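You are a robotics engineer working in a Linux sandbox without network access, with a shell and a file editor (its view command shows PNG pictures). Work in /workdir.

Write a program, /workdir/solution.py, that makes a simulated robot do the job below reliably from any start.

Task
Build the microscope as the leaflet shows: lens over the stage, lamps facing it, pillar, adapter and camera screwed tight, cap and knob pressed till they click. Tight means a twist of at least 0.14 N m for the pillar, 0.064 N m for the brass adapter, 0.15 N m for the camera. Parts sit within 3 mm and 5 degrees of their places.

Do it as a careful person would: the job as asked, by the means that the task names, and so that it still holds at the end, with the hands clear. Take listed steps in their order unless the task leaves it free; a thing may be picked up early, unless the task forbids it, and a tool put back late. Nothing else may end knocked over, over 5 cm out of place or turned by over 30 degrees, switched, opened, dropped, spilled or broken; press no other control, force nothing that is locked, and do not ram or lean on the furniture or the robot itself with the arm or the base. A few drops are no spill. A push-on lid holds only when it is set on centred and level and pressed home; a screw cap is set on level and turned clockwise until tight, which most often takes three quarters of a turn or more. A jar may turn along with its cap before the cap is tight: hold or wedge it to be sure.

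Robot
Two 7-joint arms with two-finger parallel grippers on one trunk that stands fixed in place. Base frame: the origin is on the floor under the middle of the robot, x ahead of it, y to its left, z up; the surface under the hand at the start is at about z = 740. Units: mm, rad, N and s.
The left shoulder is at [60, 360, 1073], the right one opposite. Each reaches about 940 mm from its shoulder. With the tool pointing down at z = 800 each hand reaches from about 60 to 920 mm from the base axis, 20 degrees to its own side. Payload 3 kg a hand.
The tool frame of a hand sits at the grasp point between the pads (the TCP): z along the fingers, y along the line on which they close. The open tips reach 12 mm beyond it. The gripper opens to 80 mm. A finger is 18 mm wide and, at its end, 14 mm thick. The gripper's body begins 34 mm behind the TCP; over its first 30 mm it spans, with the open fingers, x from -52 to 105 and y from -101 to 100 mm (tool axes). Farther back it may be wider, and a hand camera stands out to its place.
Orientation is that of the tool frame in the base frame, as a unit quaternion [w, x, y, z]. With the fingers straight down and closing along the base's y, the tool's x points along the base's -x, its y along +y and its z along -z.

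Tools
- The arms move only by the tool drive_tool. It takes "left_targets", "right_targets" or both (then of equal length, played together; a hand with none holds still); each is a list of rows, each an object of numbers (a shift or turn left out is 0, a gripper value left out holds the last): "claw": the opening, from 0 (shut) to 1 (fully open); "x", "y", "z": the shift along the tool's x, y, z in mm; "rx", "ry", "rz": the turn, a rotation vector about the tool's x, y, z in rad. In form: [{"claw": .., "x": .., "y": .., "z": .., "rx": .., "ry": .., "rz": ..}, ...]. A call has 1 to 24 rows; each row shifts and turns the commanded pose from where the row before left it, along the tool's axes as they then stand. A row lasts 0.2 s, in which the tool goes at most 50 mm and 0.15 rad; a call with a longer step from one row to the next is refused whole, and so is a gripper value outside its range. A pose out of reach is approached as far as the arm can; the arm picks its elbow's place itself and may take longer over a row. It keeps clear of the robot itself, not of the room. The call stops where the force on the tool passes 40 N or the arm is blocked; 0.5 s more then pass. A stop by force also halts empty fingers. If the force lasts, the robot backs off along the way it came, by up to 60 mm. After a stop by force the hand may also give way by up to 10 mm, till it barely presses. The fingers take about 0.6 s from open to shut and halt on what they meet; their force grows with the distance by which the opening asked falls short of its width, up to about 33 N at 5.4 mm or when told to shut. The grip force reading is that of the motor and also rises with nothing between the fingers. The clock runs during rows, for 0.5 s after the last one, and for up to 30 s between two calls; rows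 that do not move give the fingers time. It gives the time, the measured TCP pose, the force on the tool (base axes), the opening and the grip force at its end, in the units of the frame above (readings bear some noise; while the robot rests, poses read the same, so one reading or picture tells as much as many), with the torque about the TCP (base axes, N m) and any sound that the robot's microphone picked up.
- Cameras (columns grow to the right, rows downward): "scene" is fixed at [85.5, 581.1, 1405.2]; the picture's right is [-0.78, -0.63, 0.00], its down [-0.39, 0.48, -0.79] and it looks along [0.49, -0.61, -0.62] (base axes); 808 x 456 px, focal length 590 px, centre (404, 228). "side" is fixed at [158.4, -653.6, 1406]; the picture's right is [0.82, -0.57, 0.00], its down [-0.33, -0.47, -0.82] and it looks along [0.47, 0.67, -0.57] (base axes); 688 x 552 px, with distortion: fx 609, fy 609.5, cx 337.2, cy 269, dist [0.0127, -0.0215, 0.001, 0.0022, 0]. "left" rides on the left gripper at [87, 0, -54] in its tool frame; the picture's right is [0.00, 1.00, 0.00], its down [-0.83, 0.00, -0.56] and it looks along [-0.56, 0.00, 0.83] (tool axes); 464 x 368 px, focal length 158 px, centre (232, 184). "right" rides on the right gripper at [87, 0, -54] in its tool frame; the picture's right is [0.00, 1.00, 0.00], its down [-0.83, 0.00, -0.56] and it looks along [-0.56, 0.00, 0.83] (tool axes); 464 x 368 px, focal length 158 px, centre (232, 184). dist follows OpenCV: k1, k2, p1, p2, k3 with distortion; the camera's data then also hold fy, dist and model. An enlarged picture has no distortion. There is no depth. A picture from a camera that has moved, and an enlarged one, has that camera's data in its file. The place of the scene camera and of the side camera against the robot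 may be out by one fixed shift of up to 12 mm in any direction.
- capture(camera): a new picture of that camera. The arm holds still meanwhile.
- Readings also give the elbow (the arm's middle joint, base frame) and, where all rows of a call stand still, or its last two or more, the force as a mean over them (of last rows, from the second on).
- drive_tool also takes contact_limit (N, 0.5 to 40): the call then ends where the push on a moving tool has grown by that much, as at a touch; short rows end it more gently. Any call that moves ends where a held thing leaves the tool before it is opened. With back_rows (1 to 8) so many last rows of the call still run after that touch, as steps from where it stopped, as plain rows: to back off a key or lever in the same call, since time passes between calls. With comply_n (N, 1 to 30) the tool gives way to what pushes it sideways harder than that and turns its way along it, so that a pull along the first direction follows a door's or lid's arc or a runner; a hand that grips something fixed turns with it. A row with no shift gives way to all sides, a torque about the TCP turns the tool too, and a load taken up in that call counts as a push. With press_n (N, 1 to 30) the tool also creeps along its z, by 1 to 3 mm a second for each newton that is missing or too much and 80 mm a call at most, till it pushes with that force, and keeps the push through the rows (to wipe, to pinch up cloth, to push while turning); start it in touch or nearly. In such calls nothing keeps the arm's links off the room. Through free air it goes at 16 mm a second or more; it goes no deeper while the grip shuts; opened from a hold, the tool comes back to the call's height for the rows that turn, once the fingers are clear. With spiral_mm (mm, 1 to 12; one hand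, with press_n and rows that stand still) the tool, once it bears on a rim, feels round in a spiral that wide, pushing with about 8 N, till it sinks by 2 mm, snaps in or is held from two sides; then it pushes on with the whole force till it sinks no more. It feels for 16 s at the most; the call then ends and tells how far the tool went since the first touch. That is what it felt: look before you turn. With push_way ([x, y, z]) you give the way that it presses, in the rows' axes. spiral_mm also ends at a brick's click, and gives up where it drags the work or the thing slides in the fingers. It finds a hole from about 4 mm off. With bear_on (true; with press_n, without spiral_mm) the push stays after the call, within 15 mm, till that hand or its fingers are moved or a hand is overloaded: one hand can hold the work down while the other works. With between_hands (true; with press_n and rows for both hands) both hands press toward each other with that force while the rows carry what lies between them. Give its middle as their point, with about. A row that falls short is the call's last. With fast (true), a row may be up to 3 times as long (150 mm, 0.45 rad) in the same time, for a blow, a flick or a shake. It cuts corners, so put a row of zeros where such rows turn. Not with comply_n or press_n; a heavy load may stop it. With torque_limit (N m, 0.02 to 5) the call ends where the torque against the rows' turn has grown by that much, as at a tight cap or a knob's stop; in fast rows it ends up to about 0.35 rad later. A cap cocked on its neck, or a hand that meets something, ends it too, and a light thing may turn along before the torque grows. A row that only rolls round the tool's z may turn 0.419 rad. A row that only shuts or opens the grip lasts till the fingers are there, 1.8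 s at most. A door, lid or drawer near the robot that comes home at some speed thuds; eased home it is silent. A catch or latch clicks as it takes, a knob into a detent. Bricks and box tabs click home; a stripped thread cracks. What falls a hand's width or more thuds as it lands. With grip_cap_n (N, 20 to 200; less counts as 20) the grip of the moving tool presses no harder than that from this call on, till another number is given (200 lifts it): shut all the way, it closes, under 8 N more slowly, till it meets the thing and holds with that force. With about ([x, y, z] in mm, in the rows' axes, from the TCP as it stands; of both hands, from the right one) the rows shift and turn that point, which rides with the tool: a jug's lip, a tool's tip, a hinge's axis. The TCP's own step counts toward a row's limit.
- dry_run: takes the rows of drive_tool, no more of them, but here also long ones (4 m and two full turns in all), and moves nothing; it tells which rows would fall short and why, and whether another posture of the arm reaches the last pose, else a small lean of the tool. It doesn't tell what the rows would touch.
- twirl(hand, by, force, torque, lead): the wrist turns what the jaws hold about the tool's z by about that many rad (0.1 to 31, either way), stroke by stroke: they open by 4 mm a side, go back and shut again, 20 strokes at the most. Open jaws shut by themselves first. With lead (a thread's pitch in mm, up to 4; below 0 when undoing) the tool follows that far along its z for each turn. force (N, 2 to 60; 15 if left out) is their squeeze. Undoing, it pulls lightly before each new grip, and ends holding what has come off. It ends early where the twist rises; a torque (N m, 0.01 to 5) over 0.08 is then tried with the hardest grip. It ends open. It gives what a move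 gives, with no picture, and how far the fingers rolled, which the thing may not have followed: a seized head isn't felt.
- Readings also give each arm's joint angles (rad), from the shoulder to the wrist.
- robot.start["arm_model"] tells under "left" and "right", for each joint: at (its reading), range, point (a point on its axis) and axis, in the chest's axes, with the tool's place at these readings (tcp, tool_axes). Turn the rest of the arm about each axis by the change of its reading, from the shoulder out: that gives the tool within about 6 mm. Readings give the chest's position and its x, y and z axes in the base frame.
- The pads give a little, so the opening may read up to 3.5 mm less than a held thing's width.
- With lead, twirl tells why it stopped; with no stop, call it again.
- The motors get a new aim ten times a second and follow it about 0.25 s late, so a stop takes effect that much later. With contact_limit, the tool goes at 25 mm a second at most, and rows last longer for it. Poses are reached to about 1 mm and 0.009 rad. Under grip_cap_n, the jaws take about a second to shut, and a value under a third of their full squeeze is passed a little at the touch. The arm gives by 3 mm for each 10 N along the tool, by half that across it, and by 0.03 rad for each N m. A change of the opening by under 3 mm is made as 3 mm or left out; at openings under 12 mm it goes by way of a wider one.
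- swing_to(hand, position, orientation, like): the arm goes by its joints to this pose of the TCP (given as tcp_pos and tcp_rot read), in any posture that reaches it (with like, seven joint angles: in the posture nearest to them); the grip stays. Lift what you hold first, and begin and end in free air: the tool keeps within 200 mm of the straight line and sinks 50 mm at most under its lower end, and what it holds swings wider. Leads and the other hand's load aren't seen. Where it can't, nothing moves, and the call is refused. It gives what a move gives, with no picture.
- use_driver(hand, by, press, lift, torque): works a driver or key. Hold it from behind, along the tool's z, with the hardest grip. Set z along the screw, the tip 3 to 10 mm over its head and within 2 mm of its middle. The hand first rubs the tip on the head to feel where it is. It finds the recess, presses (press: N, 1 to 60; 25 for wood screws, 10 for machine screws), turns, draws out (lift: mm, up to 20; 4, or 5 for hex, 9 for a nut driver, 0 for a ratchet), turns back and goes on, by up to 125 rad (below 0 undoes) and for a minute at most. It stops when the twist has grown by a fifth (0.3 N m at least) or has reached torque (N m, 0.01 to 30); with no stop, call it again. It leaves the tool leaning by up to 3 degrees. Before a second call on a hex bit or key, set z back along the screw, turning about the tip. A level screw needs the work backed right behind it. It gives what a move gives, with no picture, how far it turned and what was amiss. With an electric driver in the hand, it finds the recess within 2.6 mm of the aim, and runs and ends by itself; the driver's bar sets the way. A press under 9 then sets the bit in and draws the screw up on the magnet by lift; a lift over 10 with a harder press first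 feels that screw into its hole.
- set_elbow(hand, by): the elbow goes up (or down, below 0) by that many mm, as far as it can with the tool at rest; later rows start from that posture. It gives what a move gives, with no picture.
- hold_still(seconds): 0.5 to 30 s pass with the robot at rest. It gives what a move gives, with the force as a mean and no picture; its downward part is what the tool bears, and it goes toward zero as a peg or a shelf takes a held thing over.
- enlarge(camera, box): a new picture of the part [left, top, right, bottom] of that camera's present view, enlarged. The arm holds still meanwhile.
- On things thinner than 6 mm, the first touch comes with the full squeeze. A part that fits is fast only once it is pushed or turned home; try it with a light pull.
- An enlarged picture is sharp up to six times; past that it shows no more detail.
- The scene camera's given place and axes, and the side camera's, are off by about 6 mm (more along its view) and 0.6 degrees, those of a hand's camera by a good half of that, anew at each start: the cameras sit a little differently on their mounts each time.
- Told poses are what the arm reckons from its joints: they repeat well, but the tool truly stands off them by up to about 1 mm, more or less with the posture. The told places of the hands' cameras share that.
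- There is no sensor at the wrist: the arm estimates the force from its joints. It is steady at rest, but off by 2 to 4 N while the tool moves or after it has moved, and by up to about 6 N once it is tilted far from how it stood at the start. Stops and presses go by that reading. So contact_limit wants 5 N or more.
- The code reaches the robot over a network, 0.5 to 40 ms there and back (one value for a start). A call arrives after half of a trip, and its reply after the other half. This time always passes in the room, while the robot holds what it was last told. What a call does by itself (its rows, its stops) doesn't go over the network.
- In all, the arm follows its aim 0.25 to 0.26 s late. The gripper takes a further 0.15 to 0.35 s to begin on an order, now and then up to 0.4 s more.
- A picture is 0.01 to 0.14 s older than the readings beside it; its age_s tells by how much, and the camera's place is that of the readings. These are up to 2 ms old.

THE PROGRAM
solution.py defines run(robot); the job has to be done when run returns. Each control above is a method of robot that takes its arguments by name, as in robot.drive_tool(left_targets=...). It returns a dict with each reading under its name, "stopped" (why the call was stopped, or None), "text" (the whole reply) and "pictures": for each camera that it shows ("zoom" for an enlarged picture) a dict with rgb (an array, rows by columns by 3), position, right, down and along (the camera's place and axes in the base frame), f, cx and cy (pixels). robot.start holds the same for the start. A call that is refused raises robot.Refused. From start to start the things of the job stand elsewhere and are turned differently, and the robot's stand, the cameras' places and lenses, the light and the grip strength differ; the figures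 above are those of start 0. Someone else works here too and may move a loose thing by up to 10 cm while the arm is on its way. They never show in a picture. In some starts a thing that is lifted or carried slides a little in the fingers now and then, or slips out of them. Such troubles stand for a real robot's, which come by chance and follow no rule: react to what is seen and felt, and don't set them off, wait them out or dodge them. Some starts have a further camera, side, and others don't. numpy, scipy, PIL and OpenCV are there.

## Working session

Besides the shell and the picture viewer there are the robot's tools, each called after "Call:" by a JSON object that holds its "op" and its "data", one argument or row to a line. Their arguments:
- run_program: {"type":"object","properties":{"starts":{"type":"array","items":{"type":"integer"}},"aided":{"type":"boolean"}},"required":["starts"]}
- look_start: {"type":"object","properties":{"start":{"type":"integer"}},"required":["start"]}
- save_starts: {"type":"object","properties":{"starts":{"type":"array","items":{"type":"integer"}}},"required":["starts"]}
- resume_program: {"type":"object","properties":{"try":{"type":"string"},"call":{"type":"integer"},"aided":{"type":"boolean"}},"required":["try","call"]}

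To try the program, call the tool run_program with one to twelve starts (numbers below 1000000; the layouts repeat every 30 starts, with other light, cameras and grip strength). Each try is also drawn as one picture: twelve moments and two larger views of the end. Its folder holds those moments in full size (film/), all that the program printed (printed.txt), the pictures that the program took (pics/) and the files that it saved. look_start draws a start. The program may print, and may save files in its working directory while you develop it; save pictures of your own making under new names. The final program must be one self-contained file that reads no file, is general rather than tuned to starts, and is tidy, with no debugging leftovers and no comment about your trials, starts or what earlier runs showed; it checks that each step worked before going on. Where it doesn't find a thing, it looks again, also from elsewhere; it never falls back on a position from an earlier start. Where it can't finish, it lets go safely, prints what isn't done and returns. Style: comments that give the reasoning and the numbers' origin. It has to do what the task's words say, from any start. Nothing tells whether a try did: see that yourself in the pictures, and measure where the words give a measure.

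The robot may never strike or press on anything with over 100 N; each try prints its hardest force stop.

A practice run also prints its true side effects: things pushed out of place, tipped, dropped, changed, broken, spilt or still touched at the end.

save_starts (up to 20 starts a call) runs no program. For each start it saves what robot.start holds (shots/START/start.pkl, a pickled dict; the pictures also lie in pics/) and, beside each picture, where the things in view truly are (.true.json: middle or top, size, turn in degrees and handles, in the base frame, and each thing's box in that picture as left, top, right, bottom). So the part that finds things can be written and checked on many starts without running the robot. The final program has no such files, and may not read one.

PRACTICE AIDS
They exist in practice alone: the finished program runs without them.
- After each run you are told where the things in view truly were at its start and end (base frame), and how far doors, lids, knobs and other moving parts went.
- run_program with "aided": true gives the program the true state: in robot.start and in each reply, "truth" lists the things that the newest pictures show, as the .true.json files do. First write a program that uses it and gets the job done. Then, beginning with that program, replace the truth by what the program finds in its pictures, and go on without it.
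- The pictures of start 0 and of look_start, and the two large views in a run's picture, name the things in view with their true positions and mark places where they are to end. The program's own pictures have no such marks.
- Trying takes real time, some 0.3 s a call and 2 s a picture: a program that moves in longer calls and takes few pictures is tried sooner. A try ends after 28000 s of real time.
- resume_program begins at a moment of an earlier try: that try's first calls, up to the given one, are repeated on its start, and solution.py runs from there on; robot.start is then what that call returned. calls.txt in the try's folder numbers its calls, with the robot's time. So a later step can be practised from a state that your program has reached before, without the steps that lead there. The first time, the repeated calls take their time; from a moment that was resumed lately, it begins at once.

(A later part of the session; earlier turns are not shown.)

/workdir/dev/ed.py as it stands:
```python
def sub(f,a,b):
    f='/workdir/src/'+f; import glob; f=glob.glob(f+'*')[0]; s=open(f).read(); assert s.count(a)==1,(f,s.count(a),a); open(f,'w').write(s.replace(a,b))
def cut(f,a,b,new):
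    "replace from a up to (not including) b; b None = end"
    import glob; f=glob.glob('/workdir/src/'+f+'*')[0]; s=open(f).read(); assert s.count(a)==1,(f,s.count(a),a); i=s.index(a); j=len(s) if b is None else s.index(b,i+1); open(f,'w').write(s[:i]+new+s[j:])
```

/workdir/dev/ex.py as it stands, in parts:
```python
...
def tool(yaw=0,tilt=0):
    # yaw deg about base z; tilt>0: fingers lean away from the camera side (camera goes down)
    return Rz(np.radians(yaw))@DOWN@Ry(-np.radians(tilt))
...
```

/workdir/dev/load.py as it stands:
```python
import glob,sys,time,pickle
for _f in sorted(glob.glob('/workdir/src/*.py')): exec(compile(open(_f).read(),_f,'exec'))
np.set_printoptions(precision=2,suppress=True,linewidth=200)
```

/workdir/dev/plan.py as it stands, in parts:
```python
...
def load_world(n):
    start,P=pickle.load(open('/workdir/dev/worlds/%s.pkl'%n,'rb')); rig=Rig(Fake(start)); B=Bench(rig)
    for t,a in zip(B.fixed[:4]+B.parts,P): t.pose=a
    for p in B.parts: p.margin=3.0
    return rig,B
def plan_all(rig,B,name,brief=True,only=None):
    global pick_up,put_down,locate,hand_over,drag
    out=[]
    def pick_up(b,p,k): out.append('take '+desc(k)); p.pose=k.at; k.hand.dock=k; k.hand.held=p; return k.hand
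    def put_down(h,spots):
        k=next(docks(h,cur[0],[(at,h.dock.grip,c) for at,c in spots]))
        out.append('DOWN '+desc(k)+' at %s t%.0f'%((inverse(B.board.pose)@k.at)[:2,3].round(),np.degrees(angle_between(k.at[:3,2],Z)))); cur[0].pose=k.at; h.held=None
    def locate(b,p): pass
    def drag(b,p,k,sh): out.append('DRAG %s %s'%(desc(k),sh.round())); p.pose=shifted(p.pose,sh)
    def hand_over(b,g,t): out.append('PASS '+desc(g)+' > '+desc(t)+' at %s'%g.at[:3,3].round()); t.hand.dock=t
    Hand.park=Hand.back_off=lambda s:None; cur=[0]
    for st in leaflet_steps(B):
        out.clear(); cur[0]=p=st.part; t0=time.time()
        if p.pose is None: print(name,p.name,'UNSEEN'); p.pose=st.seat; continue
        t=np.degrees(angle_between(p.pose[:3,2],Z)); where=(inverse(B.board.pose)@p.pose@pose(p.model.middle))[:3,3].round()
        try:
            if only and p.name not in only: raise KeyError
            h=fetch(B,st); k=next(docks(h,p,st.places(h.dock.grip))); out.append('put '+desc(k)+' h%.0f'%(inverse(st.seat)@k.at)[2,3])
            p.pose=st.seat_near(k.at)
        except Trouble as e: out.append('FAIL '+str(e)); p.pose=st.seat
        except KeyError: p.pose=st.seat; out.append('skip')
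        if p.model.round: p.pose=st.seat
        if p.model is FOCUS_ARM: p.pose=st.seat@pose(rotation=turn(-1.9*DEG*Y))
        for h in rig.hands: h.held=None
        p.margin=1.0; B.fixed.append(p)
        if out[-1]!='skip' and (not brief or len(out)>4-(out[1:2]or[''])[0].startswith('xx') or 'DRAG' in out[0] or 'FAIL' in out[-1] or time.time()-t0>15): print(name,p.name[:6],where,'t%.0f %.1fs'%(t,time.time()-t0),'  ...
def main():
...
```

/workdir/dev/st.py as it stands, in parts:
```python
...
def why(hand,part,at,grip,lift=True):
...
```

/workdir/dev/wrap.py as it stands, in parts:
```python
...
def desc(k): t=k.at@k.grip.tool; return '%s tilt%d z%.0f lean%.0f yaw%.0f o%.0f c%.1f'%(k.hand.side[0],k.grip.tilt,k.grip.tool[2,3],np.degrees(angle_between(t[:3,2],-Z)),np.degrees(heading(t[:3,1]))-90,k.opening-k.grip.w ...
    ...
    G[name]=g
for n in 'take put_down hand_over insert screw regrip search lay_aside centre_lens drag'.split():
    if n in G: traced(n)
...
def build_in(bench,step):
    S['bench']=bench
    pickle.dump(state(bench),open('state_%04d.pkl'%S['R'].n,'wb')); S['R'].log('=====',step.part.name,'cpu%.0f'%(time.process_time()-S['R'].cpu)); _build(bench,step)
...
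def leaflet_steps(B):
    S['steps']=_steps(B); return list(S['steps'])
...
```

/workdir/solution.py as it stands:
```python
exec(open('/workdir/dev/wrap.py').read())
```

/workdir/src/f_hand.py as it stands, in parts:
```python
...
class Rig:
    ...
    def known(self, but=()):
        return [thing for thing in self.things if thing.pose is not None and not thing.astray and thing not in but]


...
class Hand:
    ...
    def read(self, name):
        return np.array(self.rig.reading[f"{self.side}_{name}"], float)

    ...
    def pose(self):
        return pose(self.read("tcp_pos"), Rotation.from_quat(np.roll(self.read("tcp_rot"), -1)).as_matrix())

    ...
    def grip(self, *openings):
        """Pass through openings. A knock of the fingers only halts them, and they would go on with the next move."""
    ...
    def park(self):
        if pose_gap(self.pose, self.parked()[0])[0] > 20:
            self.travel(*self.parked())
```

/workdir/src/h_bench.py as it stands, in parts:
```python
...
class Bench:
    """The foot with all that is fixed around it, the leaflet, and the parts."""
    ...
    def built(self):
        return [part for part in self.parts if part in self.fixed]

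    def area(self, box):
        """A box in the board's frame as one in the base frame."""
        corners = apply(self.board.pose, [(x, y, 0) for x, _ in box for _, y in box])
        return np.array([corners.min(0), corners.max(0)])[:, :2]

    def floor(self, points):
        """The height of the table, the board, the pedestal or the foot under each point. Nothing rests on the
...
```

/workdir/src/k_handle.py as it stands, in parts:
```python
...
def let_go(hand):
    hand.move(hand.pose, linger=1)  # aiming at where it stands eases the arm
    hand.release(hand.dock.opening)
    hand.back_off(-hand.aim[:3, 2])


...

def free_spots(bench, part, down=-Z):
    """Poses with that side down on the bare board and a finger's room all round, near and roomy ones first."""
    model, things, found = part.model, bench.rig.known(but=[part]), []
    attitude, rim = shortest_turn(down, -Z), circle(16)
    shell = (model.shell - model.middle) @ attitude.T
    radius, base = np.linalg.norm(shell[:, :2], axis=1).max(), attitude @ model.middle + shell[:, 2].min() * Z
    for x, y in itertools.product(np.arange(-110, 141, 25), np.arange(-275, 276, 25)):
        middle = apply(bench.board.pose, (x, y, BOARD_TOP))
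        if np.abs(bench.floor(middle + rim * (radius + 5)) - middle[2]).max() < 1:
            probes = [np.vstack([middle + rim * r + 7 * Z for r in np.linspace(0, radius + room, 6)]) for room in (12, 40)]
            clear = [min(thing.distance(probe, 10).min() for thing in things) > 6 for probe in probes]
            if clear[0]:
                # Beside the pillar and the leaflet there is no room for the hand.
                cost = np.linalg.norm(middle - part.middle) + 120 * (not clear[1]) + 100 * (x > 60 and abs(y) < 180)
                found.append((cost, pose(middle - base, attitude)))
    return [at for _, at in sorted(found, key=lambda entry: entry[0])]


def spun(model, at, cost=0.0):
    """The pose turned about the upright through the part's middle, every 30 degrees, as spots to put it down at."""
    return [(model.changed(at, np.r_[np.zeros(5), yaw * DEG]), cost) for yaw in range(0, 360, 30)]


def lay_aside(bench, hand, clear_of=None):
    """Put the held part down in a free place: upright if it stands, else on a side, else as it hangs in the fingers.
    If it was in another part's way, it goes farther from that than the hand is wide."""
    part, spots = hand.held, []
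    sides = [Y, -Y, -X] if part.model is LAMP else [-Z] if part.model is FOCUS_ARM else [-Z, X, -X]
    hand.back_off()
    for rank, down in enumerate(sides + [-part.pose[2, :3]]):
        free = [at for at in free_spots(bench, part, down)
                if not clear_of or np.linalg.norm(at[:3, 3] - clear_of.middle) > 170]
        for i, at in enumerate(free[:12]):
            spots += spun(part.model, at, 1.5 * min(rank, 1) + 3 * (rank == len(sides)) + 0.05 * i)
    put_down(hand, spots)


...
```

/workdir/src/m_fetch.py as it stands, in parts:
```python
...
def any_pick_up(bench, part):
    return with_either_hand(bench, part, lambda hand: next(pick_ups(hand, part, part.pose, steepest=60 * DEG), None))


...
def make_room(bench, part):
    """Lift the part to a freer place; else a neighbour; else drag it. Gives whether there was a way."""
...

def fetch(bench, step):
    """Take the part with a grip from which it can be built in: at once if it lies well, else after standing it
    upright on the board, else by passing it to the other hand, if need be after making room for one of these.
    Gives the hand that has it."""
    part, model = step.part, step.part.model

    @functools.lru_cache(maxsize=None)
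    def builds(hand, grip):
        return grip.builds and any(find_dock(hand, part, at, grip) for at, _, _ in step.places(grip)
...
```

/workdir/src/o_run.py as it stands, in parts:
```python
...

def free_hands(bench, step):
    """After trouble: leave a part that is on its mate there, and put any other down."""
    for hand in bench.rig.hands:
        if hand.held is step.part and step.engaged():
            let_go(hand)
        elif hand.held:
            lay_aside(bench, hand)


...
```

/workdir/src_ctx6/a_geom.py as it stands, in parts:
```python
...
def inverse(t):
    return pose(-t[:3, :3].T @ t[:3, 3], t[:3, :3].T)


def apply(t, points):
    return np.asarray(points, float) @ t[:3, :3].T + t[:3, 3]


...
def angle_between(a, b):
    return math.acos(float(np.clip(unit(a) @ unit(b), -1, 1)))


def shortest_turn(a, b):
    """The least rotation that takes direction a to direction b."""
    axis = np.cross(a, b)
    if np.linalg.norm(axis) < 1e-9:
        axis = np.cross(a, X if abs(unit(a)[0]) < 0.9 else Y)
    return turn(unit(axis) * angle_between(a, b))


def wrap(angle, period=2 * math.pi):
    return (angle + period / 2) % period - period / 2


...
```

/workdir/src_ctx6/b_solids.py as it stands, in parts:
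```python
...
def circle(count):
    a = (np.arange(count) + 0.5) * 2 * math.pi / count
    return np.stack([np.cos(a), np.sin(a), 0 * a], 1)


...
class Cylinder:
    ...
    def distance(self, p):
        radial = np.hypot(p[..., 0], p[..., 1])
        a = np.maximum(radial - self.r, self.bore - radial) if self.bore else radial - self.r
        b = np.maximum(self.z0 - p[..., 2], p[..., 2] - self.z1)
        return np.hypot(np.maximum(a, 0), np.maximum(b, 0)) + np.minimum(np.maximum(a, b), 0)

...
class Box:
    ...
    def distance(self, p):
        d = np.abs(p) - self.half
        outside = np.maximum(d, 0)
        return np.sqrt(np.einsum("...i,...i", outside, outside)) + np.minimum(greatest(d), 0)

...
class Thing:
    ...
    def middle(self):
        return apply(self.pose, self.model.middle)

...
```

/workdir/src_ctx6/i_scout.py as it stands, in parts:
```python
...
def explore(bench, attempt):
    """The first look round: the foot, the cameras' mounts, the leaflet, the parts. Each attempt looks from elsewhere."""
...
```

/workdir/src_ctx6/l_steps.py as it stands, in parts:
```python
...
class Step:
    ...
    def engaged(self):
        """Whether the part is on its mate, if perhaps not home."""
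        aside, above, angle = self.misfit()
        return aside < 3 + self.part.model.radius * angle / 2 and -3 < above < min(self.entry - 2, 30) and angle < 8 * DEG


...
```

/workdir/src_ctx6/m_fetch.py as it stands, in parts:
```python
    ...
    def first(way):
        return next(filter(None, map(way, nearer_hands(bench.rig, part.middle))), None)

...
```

View /workdir/pics/a.png

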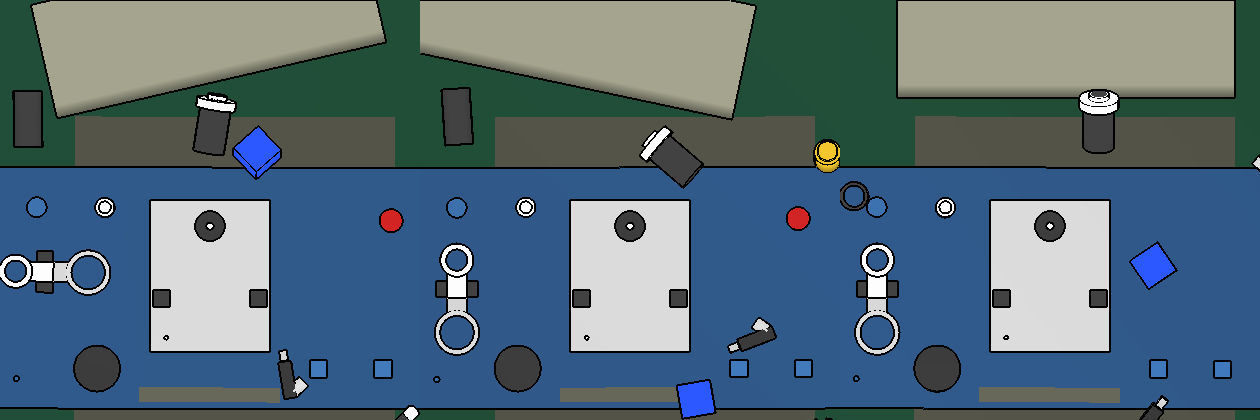

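```bash
cd /workdir && cat > /tmp/e3.py <<'EOF'
exec(open('/workdir/dev/ed.py').read())
sub('h','''    def area(self, box):''','''    def behind_foot(self, point):
        """Whether a point lies between the pillar's place and the leaflet, where the hand won't fit later."""
        x, y, _ = apply(inverse(self.board.pose), point)
        return x > PILLAR_X + 10 and abs(y) < 140

    def area(self, box):''')
sub('k','''        if np.abs(bench.floor(middle + rim * (radius + 5)) - middle[2]).max() < 1:''',
'''        if np.abs(bench.floor(middle + rim * (radius + 5)) - middle[2]).max() < 1 and not bench.behind_foot(middle):''')
sub('k','''                # Beside the pillar and the leaflet there is no room for the hand.
''','''                # Beside the pillar there is little room for the hand.
''')
sub('m','''def fetch(bench, step):''','''def clear_behind_foot(bench):
    """Move the parts that the pillar would shut in."""
    for part in bench.parts:
        if part not in bench.fixed and part.model is not PILLAR and (part.pose is None or bench.behind_foot(part.middle)):
            locate(bench, part)
            if bench.behind_foot(part.middle) and make_room(bench, part):
                locate(bench, part)


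def fetch(bench, step):''')
cut('o','def free_hands(bench, step):',None,'''def free_hands(bench, steps):
    """After trouble: leave a part that is on its mate there, and put any other down."""
    for hand, step in itertools.product(bench.rig.hands, steps):
        if hand.held is step.part:
            if step.mate in bench.fixed and step.engaged():
                let_go(hand)
            else:
                lay_aside(bench, hand)


def persist(bench, steps, work):
    """Try the work, with empty hands, till it goes without trouble. Gives whether it did."""
    for attempt in range(TRIES):
        try:
            free_hands(bench, steps)
            work(attempt)
            return True
        except Trouble as trouble:
            print(f"Trouble: {trouble}.")
    return False


def run(robot):
    bench = Bench(Rig(robot))
    if not persist(bench, [], lambda attempt: explore(bench, attempt)):
        print("Not done: the kit was not found, and nothing was built.")
        return
    steps = leaflet_steps(bench)
    for step in steps:
        if step.part.model is PILLAR:
            persist(bench, steps, lambda _: clear_behind_foot(bench))
        if not persist(bench, steps, lambda _: build_in(bench, step)):
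            break
    persist(bench, steps, lambda _: [hand.park() for hand in bench.rig.hands])
    left = [step.part.name for step in steps if step.part not in bench.fixed]
    print(f"Not done: {', '.join(left)}." if left else "The microscope is built.")
''')
s=open('/workdir/dev/plan.py').read()
s=s.replace("        out.clear(); cur[0]=p=st.part; t0=time.time()\n","        out.clear(); t0=time.time()\n        if st.part.model is PILLAR: clear_behind_foot(B)\n        cur[0]=p=st.part\n")
s=s.replace("p.pose=k.at; k.hand.dock=k; k.hand.held=p; return k.hand","cur[0]=p; out[-1]=p.name[:4]+' '+out[-1]; p.pose=k.at; k.hand.dock=k; k.hand.held=p; return k.hand")
s=s.replace("or 'DRAG' in out[0]","or 'DRAG' in out[0] or (p.model is PILLAR and len(out)>2)")
open('/workdir/dev/plan.py','w').write(s)
s=open('/workdir/dev/wrap.py').read()
s=s.replace("centre_lens drag'","centre_lens drag make_room'")
open('/workdir/dev/wrap.py','w').write(s)
EOF
python3 /tmp/e3.py; export OMP_NUM_THREADS=1 && (timeout 500 python3 dev/plan.py b 34 37 38 > /tmp/p1.txt 2>&1 & timeout 500 python3 dev/plan.py b 52 31 59 > /tmp/p2.txt 2>&1; wait); cut -c1-380 /tmp/p1.txt /tmp/p2.txt
```

```text
34 lamp [ -51. -117.   -7.] t90 15.3s DRAG r tilt0 z31 lean0 yaw0 o14 c0.0 [  6. -22.   0.] | lamp take r tilt180 z30 lean1 yaw17 o14 c0.0 | DOWN r tilt180 z30 lean0 yaw0 o14 c0.0 at [   7. -144.] t90 | lamp take r tilt-120 z18 lean30 yaw90 o14 c0.0 | PASS r tilt-120 z18 lean64 yaw-90 o14 c0.1 > l tilt0 z60 lean64 yaw-220 o14 c1.2 at [554. -41. 883.] | put l tilt0 z60 lean0 yaw
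34 pillar [113. 130.  73.] t0 0.9s lens take r tilt90 z63 lean5 yaw3 o14 c0.0 | DOWN r tilt90 z63 lean0 yaw0 o14 c0.0 at [   3. -150.] t90 | pill take l tilt0 z156 lean0 yaw0 o14 c0.0 | put l tilt0 z156 lean0 yaw0 o14 c0.0 h0
37 lamp [ -45. -148.   -7.] t90 10.9s lamp take r tilt150 z30 lean31 yaw21 o14 c0.5 | DOWN r tilt150 z30 lean30 yaw0 o14 c0.0 at [ -18. -119.] t90 | lamp take l tilt90 z23 lean0 yaw-90 o14 c0.0 | PASS l tilt90 z23 lean49 yaw-90 o14 c0.8 > r tilt0 z55 lean49 yaw-201 o14 c1.9 at [544.   6. 877.] | put r tilt0 z55 lean0 yaw-270 o14 c0.0 h0
37 pillar [114. 129.  73.] t0 1.2s lens take r tilt105 z19 lean10 yaw49 o14 c0.0 | DOWN r tilt105 z19 lean15 yaw-30 o14 c0.0 at [   8. -132.] t90 | pill take l tilt0 z156 lean0 yaw0 o14 c0.0 | put l tilt0 z156 lean0 yaw0 o14 c0.0 h0
38 pillar [113. 130.  73.] t0 0.7s lens take l tilt90 z40 lean7 yaw3 o14 c0.0 | DOWN l tilt90 z40 lean0 yaw0 o14 c0.0 at [  78. -200.] t90 | pill take l tilt0 z156 lean0 yaw-0 o14 c0.0 | put l tilt0 z156 lean0 yaw-0 o14 c0.0 h0
Traceback (most recent call last):
  File "/workdir/dev/plan.py", line 71, in <module>
    if __name__=='__main__' and len(sys.argv)>2: main()
                                                 ~~~~^^
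  File "/workdir/dev/plan.py", line 56, in main
    plan_all(*(world(ds[0]) if ds else load_world(n)),n,sys.argv[1]=='b')
    ~~~~~~~~^^^^^^^^^^^^^^^^^^^^^^^^^^^^^^^^^^^^^^^^^^^^^^^^^^^^^^^^^^^^^
  File "/workdir/dev/plan.py", line 37, in plan_all
    if st.part.model is PILLAR: clear_behind_foot(B)
                                ~~~~~~~~~~~~~~~~~^^^
  File "/workdir/src/m_fetch.py", line 52, in clear_behind_foot
    if bench.behind_foot(part.middle) and make_room(bench, part):
                                          ~~~~~~~~~^^^^^^^^^^^^^
  File "/workdir/src/m_fetch.py", line 35, in make_room
    lay_aside(bench, pick_up(bench, part, dock))
    ~~~~~~~~~^^^^^^^^^^^^^^^^^^^^^^^^^^^^^^^^^^^
  File "/workdir/src/k_handle.py", line 146, in lay_aside
    put_down(hand, spots)
    ~~~~~~~~^^^^^^^^^^^^^
  File "/workdir/dev/plan.py", line 29, in put_down
    k=next(docks(h,cur[0],[(at,h.dock.grip,c) for at,c in spots]))
StopIteration
```

```bash
cd /workdir && export OMP_NUM_THREADS=1 && cat > /tmp/t.py <<'EOF'
import sys; sys.argv=sys.argv[:1]
exec(open('/workdir/dev/plan.py').read())
rig,B=load_world('52')
for st in leaflet_steps(B)[:4]: st.part.pose=st.seat; B.fixed.append(st.part); st.part.margin=1
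for p in B.parts:
    if B.behind_foot(p.middle) and p.model is not PILLAR:
        k=any_pick_up(B,p); print(p.name,desc(k),k.grip.tool[:3,3].round(), 'tilt',np.degrees(angle_between(p.pose[:3,2],Z)))
        p.pose=k.at
        for down in (-Z,X,-X,-p.pose[2,:3]):
            sp=free_spots(B,p,down)[:12]
            print(down.round(2),len(sp),collections.Counter(why(k.hand,p,at,k.grip) for s in sp[:4] for at,_ in spun(p.model,s) if (at@k.grip.tool)[2,2]<-math.cos(STEEPEST)).most_common(3))
EOF
python3 /tmp/t.py
```

```text
camera l tilt15 z37 lean12 yaw41 o14 c0.0 [-1.  0. 37.] tilt 16.621843504691203
[-0. -0. -1.] 12 [('ok', 40), ('ik', 8)]
[1. 0. 0.] 12 [('room table -10.3', 24), ('room table -10.4', 10), ('room foot -13.4', 7)]
[-1. -0. -0.] 12 []
[ 0.21 -0.2  -0.96] 12 [('ok', 42), ('ik', 6)]
lens l tilt90 z63 lean6 yaw-9 o14 c0.0 [-10.   0.  63.] tilt 84.37401344558148
[-0. -0. -1.] 12 []
[1. 0. 0.] 12 [('ok', 44), ('ik', 4)]
[-1. -0. -0.] 12 []
[ 1.   0.  -0.1] 12 [('ok', 42), ('ik', 6)]
```

```bash
cd /workdir && export OMP_NUM_THREADS=1 && cat > /tmp/t.py <<'EOF'
import sys; sys.argv=sys.argv[:1]
exec(open('/workdir/dev/plan.py').read())
rig,B=load_world('52')
try: plan_all(rig,B,'52',False)
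except StopIteration:
    for h in rig.hands:
        if h.held:
            p=h.held; k=h.dock; print(h.side,p.name,desc(k),k.grip.tool[:3,3].round(),[t.name for t in rig.known() ])
            for down in (-Z,X,-X,-p.pose[2,:3]):
                sp=free_spots(B,p,down)[:12]
                print(down.round(2),len(sp),collections.Counter(why(k.hand,p,at,k.grip) for s in sp[:4] for at,_ in spun(p.model,s) if (at@k.grip.tool)[2,2]<-math.cos(STEEPEST)).most_common(3))
EOF
python3 /tmp/t.py | cut -c1-300
```

```text
52 disc [-87. 140.  -2.] t0 1.0s disc take l tilt0 z18 lean0 yaw1 o14 c0.2 | put l tilt0 z18 lean0 yaw45 o14 c0.0 h0
52 lamp [ -93. -103.   -7.] t90 1.8s lamp take r tilt-120 z18 lean30 yaw9 o8 c2.1 | PASS r tilt-120 z18 lean64 yaw-90 o14 c0.1 > l tilt0 z60 lean64 yaw-220 o14 c1.2 at [555. -41. 884.] | put l tilt0 z60 lean0 yaw-90 o14 c0.0 h0
52 lamp [-147. -245.    7.] t0 1.2s lamp take r tilt-15 z55 lean15 yaw-44 o14 c0.3 | put r tilt-15 z55 lean15 yaw90 o14 c0.0 h0
52 knob [-41. 282.  -7.] t1 0.3s knob take l tilt0 z16 lean1 yaw0 o14 c0.0 | put l tilt0 z16 lean0 yaw-195 o14 c0.0 h0
left lens l tilt90 z40 lean6 yaw-9 o14 c0.0 [-5.  0. 40.] ['trunk', 'foot', 'board', 'table', 'leaflet', 'camera', 'cap', 'adapter', 'focus arm', 'pillar', 'disc', 'lens', 'sleeve', 'lamp', 'lamp', 'knob']
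[-0. -0. -1.] 12 []
[1. 0. 0.] 0 []
[-1. -0. -0.] 0 []
[ 1.   0.  -0.1] 0 []
```

```bash
cd /workdir && cat > /tmp/e4.py <<'EOF'
exec(open('/workdir/dev/ed.py').read())
cut('k','def free_spots(','def spun(','''def free_spots(bench, part, down=-Z):
    """Poses with that side down on the bare board, at any yaw clear of other things; near and roomy ones first."""
    model, attitude = part.model, shortest_turn(down, -Z)
    shell = (model.shell - model.middle) @ attitude.T
    radius, base = np.linalg.norm(shell[:, :2], axis=1).max(), attitude @ model.middle + shell[:, 2].min() * Z
    grid = np.array([(x, y, BOARD_TOP) for x in range(-110, 141, 18) for y in range(-288, 289, 18)])
    middles = apply(bench.board.pose, grid)
    level = np.abs(bench.floor(middles[:, None] + circle(16) * (radius + 3)) - middles[:, 2:]).max(1) < 1
    # Lifted a little, points tell the room to the sides wherever something is nearer than the board under them.
    rings = np.linspace(0, radius + 40, 14)
    probes = middles[:, None, None] + rings[:, None, None] * circle(24) + 7 * Z
    blocked = np.min([thing.distance(probes, 10) for thing in bench.rig.known(but=[part])], axis=0).min(2) < 6
    room = np.where(blocked, rings, rings[-1]).min(1) - radius
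    costs = (np.linalg.norm(middles - part.middle, axis=1) + 6 * (40 - room)
             + 100 * ((grid[:, 0] > 60) & (np.abs(grid[:, 1]) < 180)))  # beside the pillar the hand has little room
    return [pose(middles[i] - base, attitude) for i in np.argsort(costs)
            if level[i] and room[i] > 5 and not bench.behind_foot(middles[i])]


''')
sub('m','''    """Move the parts that the pillar would shut in."""
    for part in bench.parts:''','''    """Move the parts that the pillar would shut in, the larger ones first while there is most room for them."""
    for part in sorted(bench.parts, key=lambda p: -p.model.radius):''')
sub('k','for i, at in enumerate(free[:12]):','for i, at in enumerate(free[:16]):')
EOF
python3 /tmp/e4.py; export OMP_NUM_THREADS=1 && (timeout 560 python3 dev/plan.py b 33 39 44 46 54 > /tmp/p1.txt 2>&1 & timeout 560 python3 dev/plan.py b 52 31 59 56 57 > /tmp/p2.txt 2>&1; wait); cut -c1-380 /tmp/p1.txt /tmp/p2.txt
```

```text
Traceback (most recent call last):
  File "/workdir/dev/plan.py", line 71, in <module>
    if __name__=='__main__' and len(sys.argv)>2: main()
                                                 ~~~~^^
  File "/workdir/dev/plan.py", line 56, in main
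    plan_all(*(world(ds[0]) if ds else load_world(n)),n,sys.argv[1]=='b')
    ~~~~~~~~^^^^^^^^^^^^^^^^^^^^^^^^^^^^^^^^^^^^^^^^^^^^^^^^^^^^^^^^^^^^^
  File "/workdir/dev/plan.py", line 37, in plan_all
    if st.part.model is PILLAR: clear_behind_foot(B)
                                ~~~~~~~~~~~~~~~~~^^^
  File "/workdir/src/m_fetch.py", line 52, in clear_behind_foot
    if bench.behind_foot(part.middle) and make_room(bench, part):
                         ^^^^^^^^^^^
  File "/workdir/src/b_solids.py", line 254, in middle
    return apply(self.pose, self.model.middle)
  File "/workdir/src/a_geom.py", line 47, in apply
    return np.asarray(points, float) @ t[:3, :3].T + t[:3, 3]
                                       ~^^^^^^^^
TypeError: 'NoneType' object is not subscriptable
52 pillar [113. 130.  73.] t0 1.6s lens take l tilt90 z63 lean6 yaw-9 o14 c0.0 | DOWN l tilt90 z63 lean0 yaw0 o14 c0.0 at [ -21. -162.] t90 | came take l tilt15 z37 lean12 yaw41 o14 c0.0 | DOWN l tilt15 z37 lean15 yaw0 o14 c0.0 at [ 124. -144.] t0 | pill take l tilt0 z156 lean0 yaw0 o14 c0.0 | put l tilt0 z156 lean0 yaw-0 o14 c0.0 h0
31 pillar [113. 130.  73.] t0 1.1s lens take l tilt75 z64 lean10 yaw-0 o14 c0.0 | DOWN l tilt75 z64 lean15 yaw60 o14 c0.0 at [  88. -248.] t90 | pill take l tilt0 z156 lean0 yaw-0 o14 c0.0 | put l tilt0 z156 lean0 yaw-0 o14 c0.0 h0
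59 pillar [113. 130.  72.] t0 2.0s lens take l tilt75 z66 lean19 yaw3 o14 c0.1 | DOWN l tilt75 z66 lean15 yaw60 o14 c0.2 at [  70. -212.] t90 | pill take l tilt0 z156 lean0 yaw-1 o14 c0.0 | put l tilt0 z156 lean0 yaw0 o14 c0.0 h0
56 lamp [ -55. -111.   -6.] t90 8.5s lamp take r tilt180 z30 lean1 yaw38 o14 c0.0 | DOWN r tilt180 z30 lean0 yaw0 o14 c0.0 at [ -10. -132.] t90 | lamp take r tilt-120 z18 lean30 yaw90 o14 c1.3 | PASS r tilt-120 z18 lean64 yaw-90 o14 c0.1 > l tilt0 z60 lean64 yaw-220 o14 c1.2 at [605.   9. 885.] | put l tilt0 z60 lean0 yaw-90 o14 c0.0 h0
56 pillar [113. 131.  73.] t0 0.7s lens take r tilt0 z68 lean0 yaw-5 o14 c0.0 | DOWN r tilt0 z68 lean0 yaw0 o14 c0.0 at [  34. -144.] t0 | pill take l tilt0 z156 lean0 yaw1 o14 c0.0 | put l tilt0 z156 lean0 yaw-0 o14 c0.0 h0
57 lamp [-148. -145.  -11.] t72 13.1s lamp take r tilt-120 z18 lean48 yaw-178 o14 c2.9 | DOWN r tilt-120 z18 lean30 yaw-30 o14 c0.0 at [  28. -278.] t90 | lamp take r tilt90 z23 lean0 yaw-210 o14 c0.0 | PASS r tilt90 z23 lean49 yaw-270 o14 c0.8 > l tilt0 z55 lean49 yaw-159 o14 c1.9 at [559. -37. 871.] | put l tilt0 z55 lean0 yaw-90 o14 c0.0 h0
```

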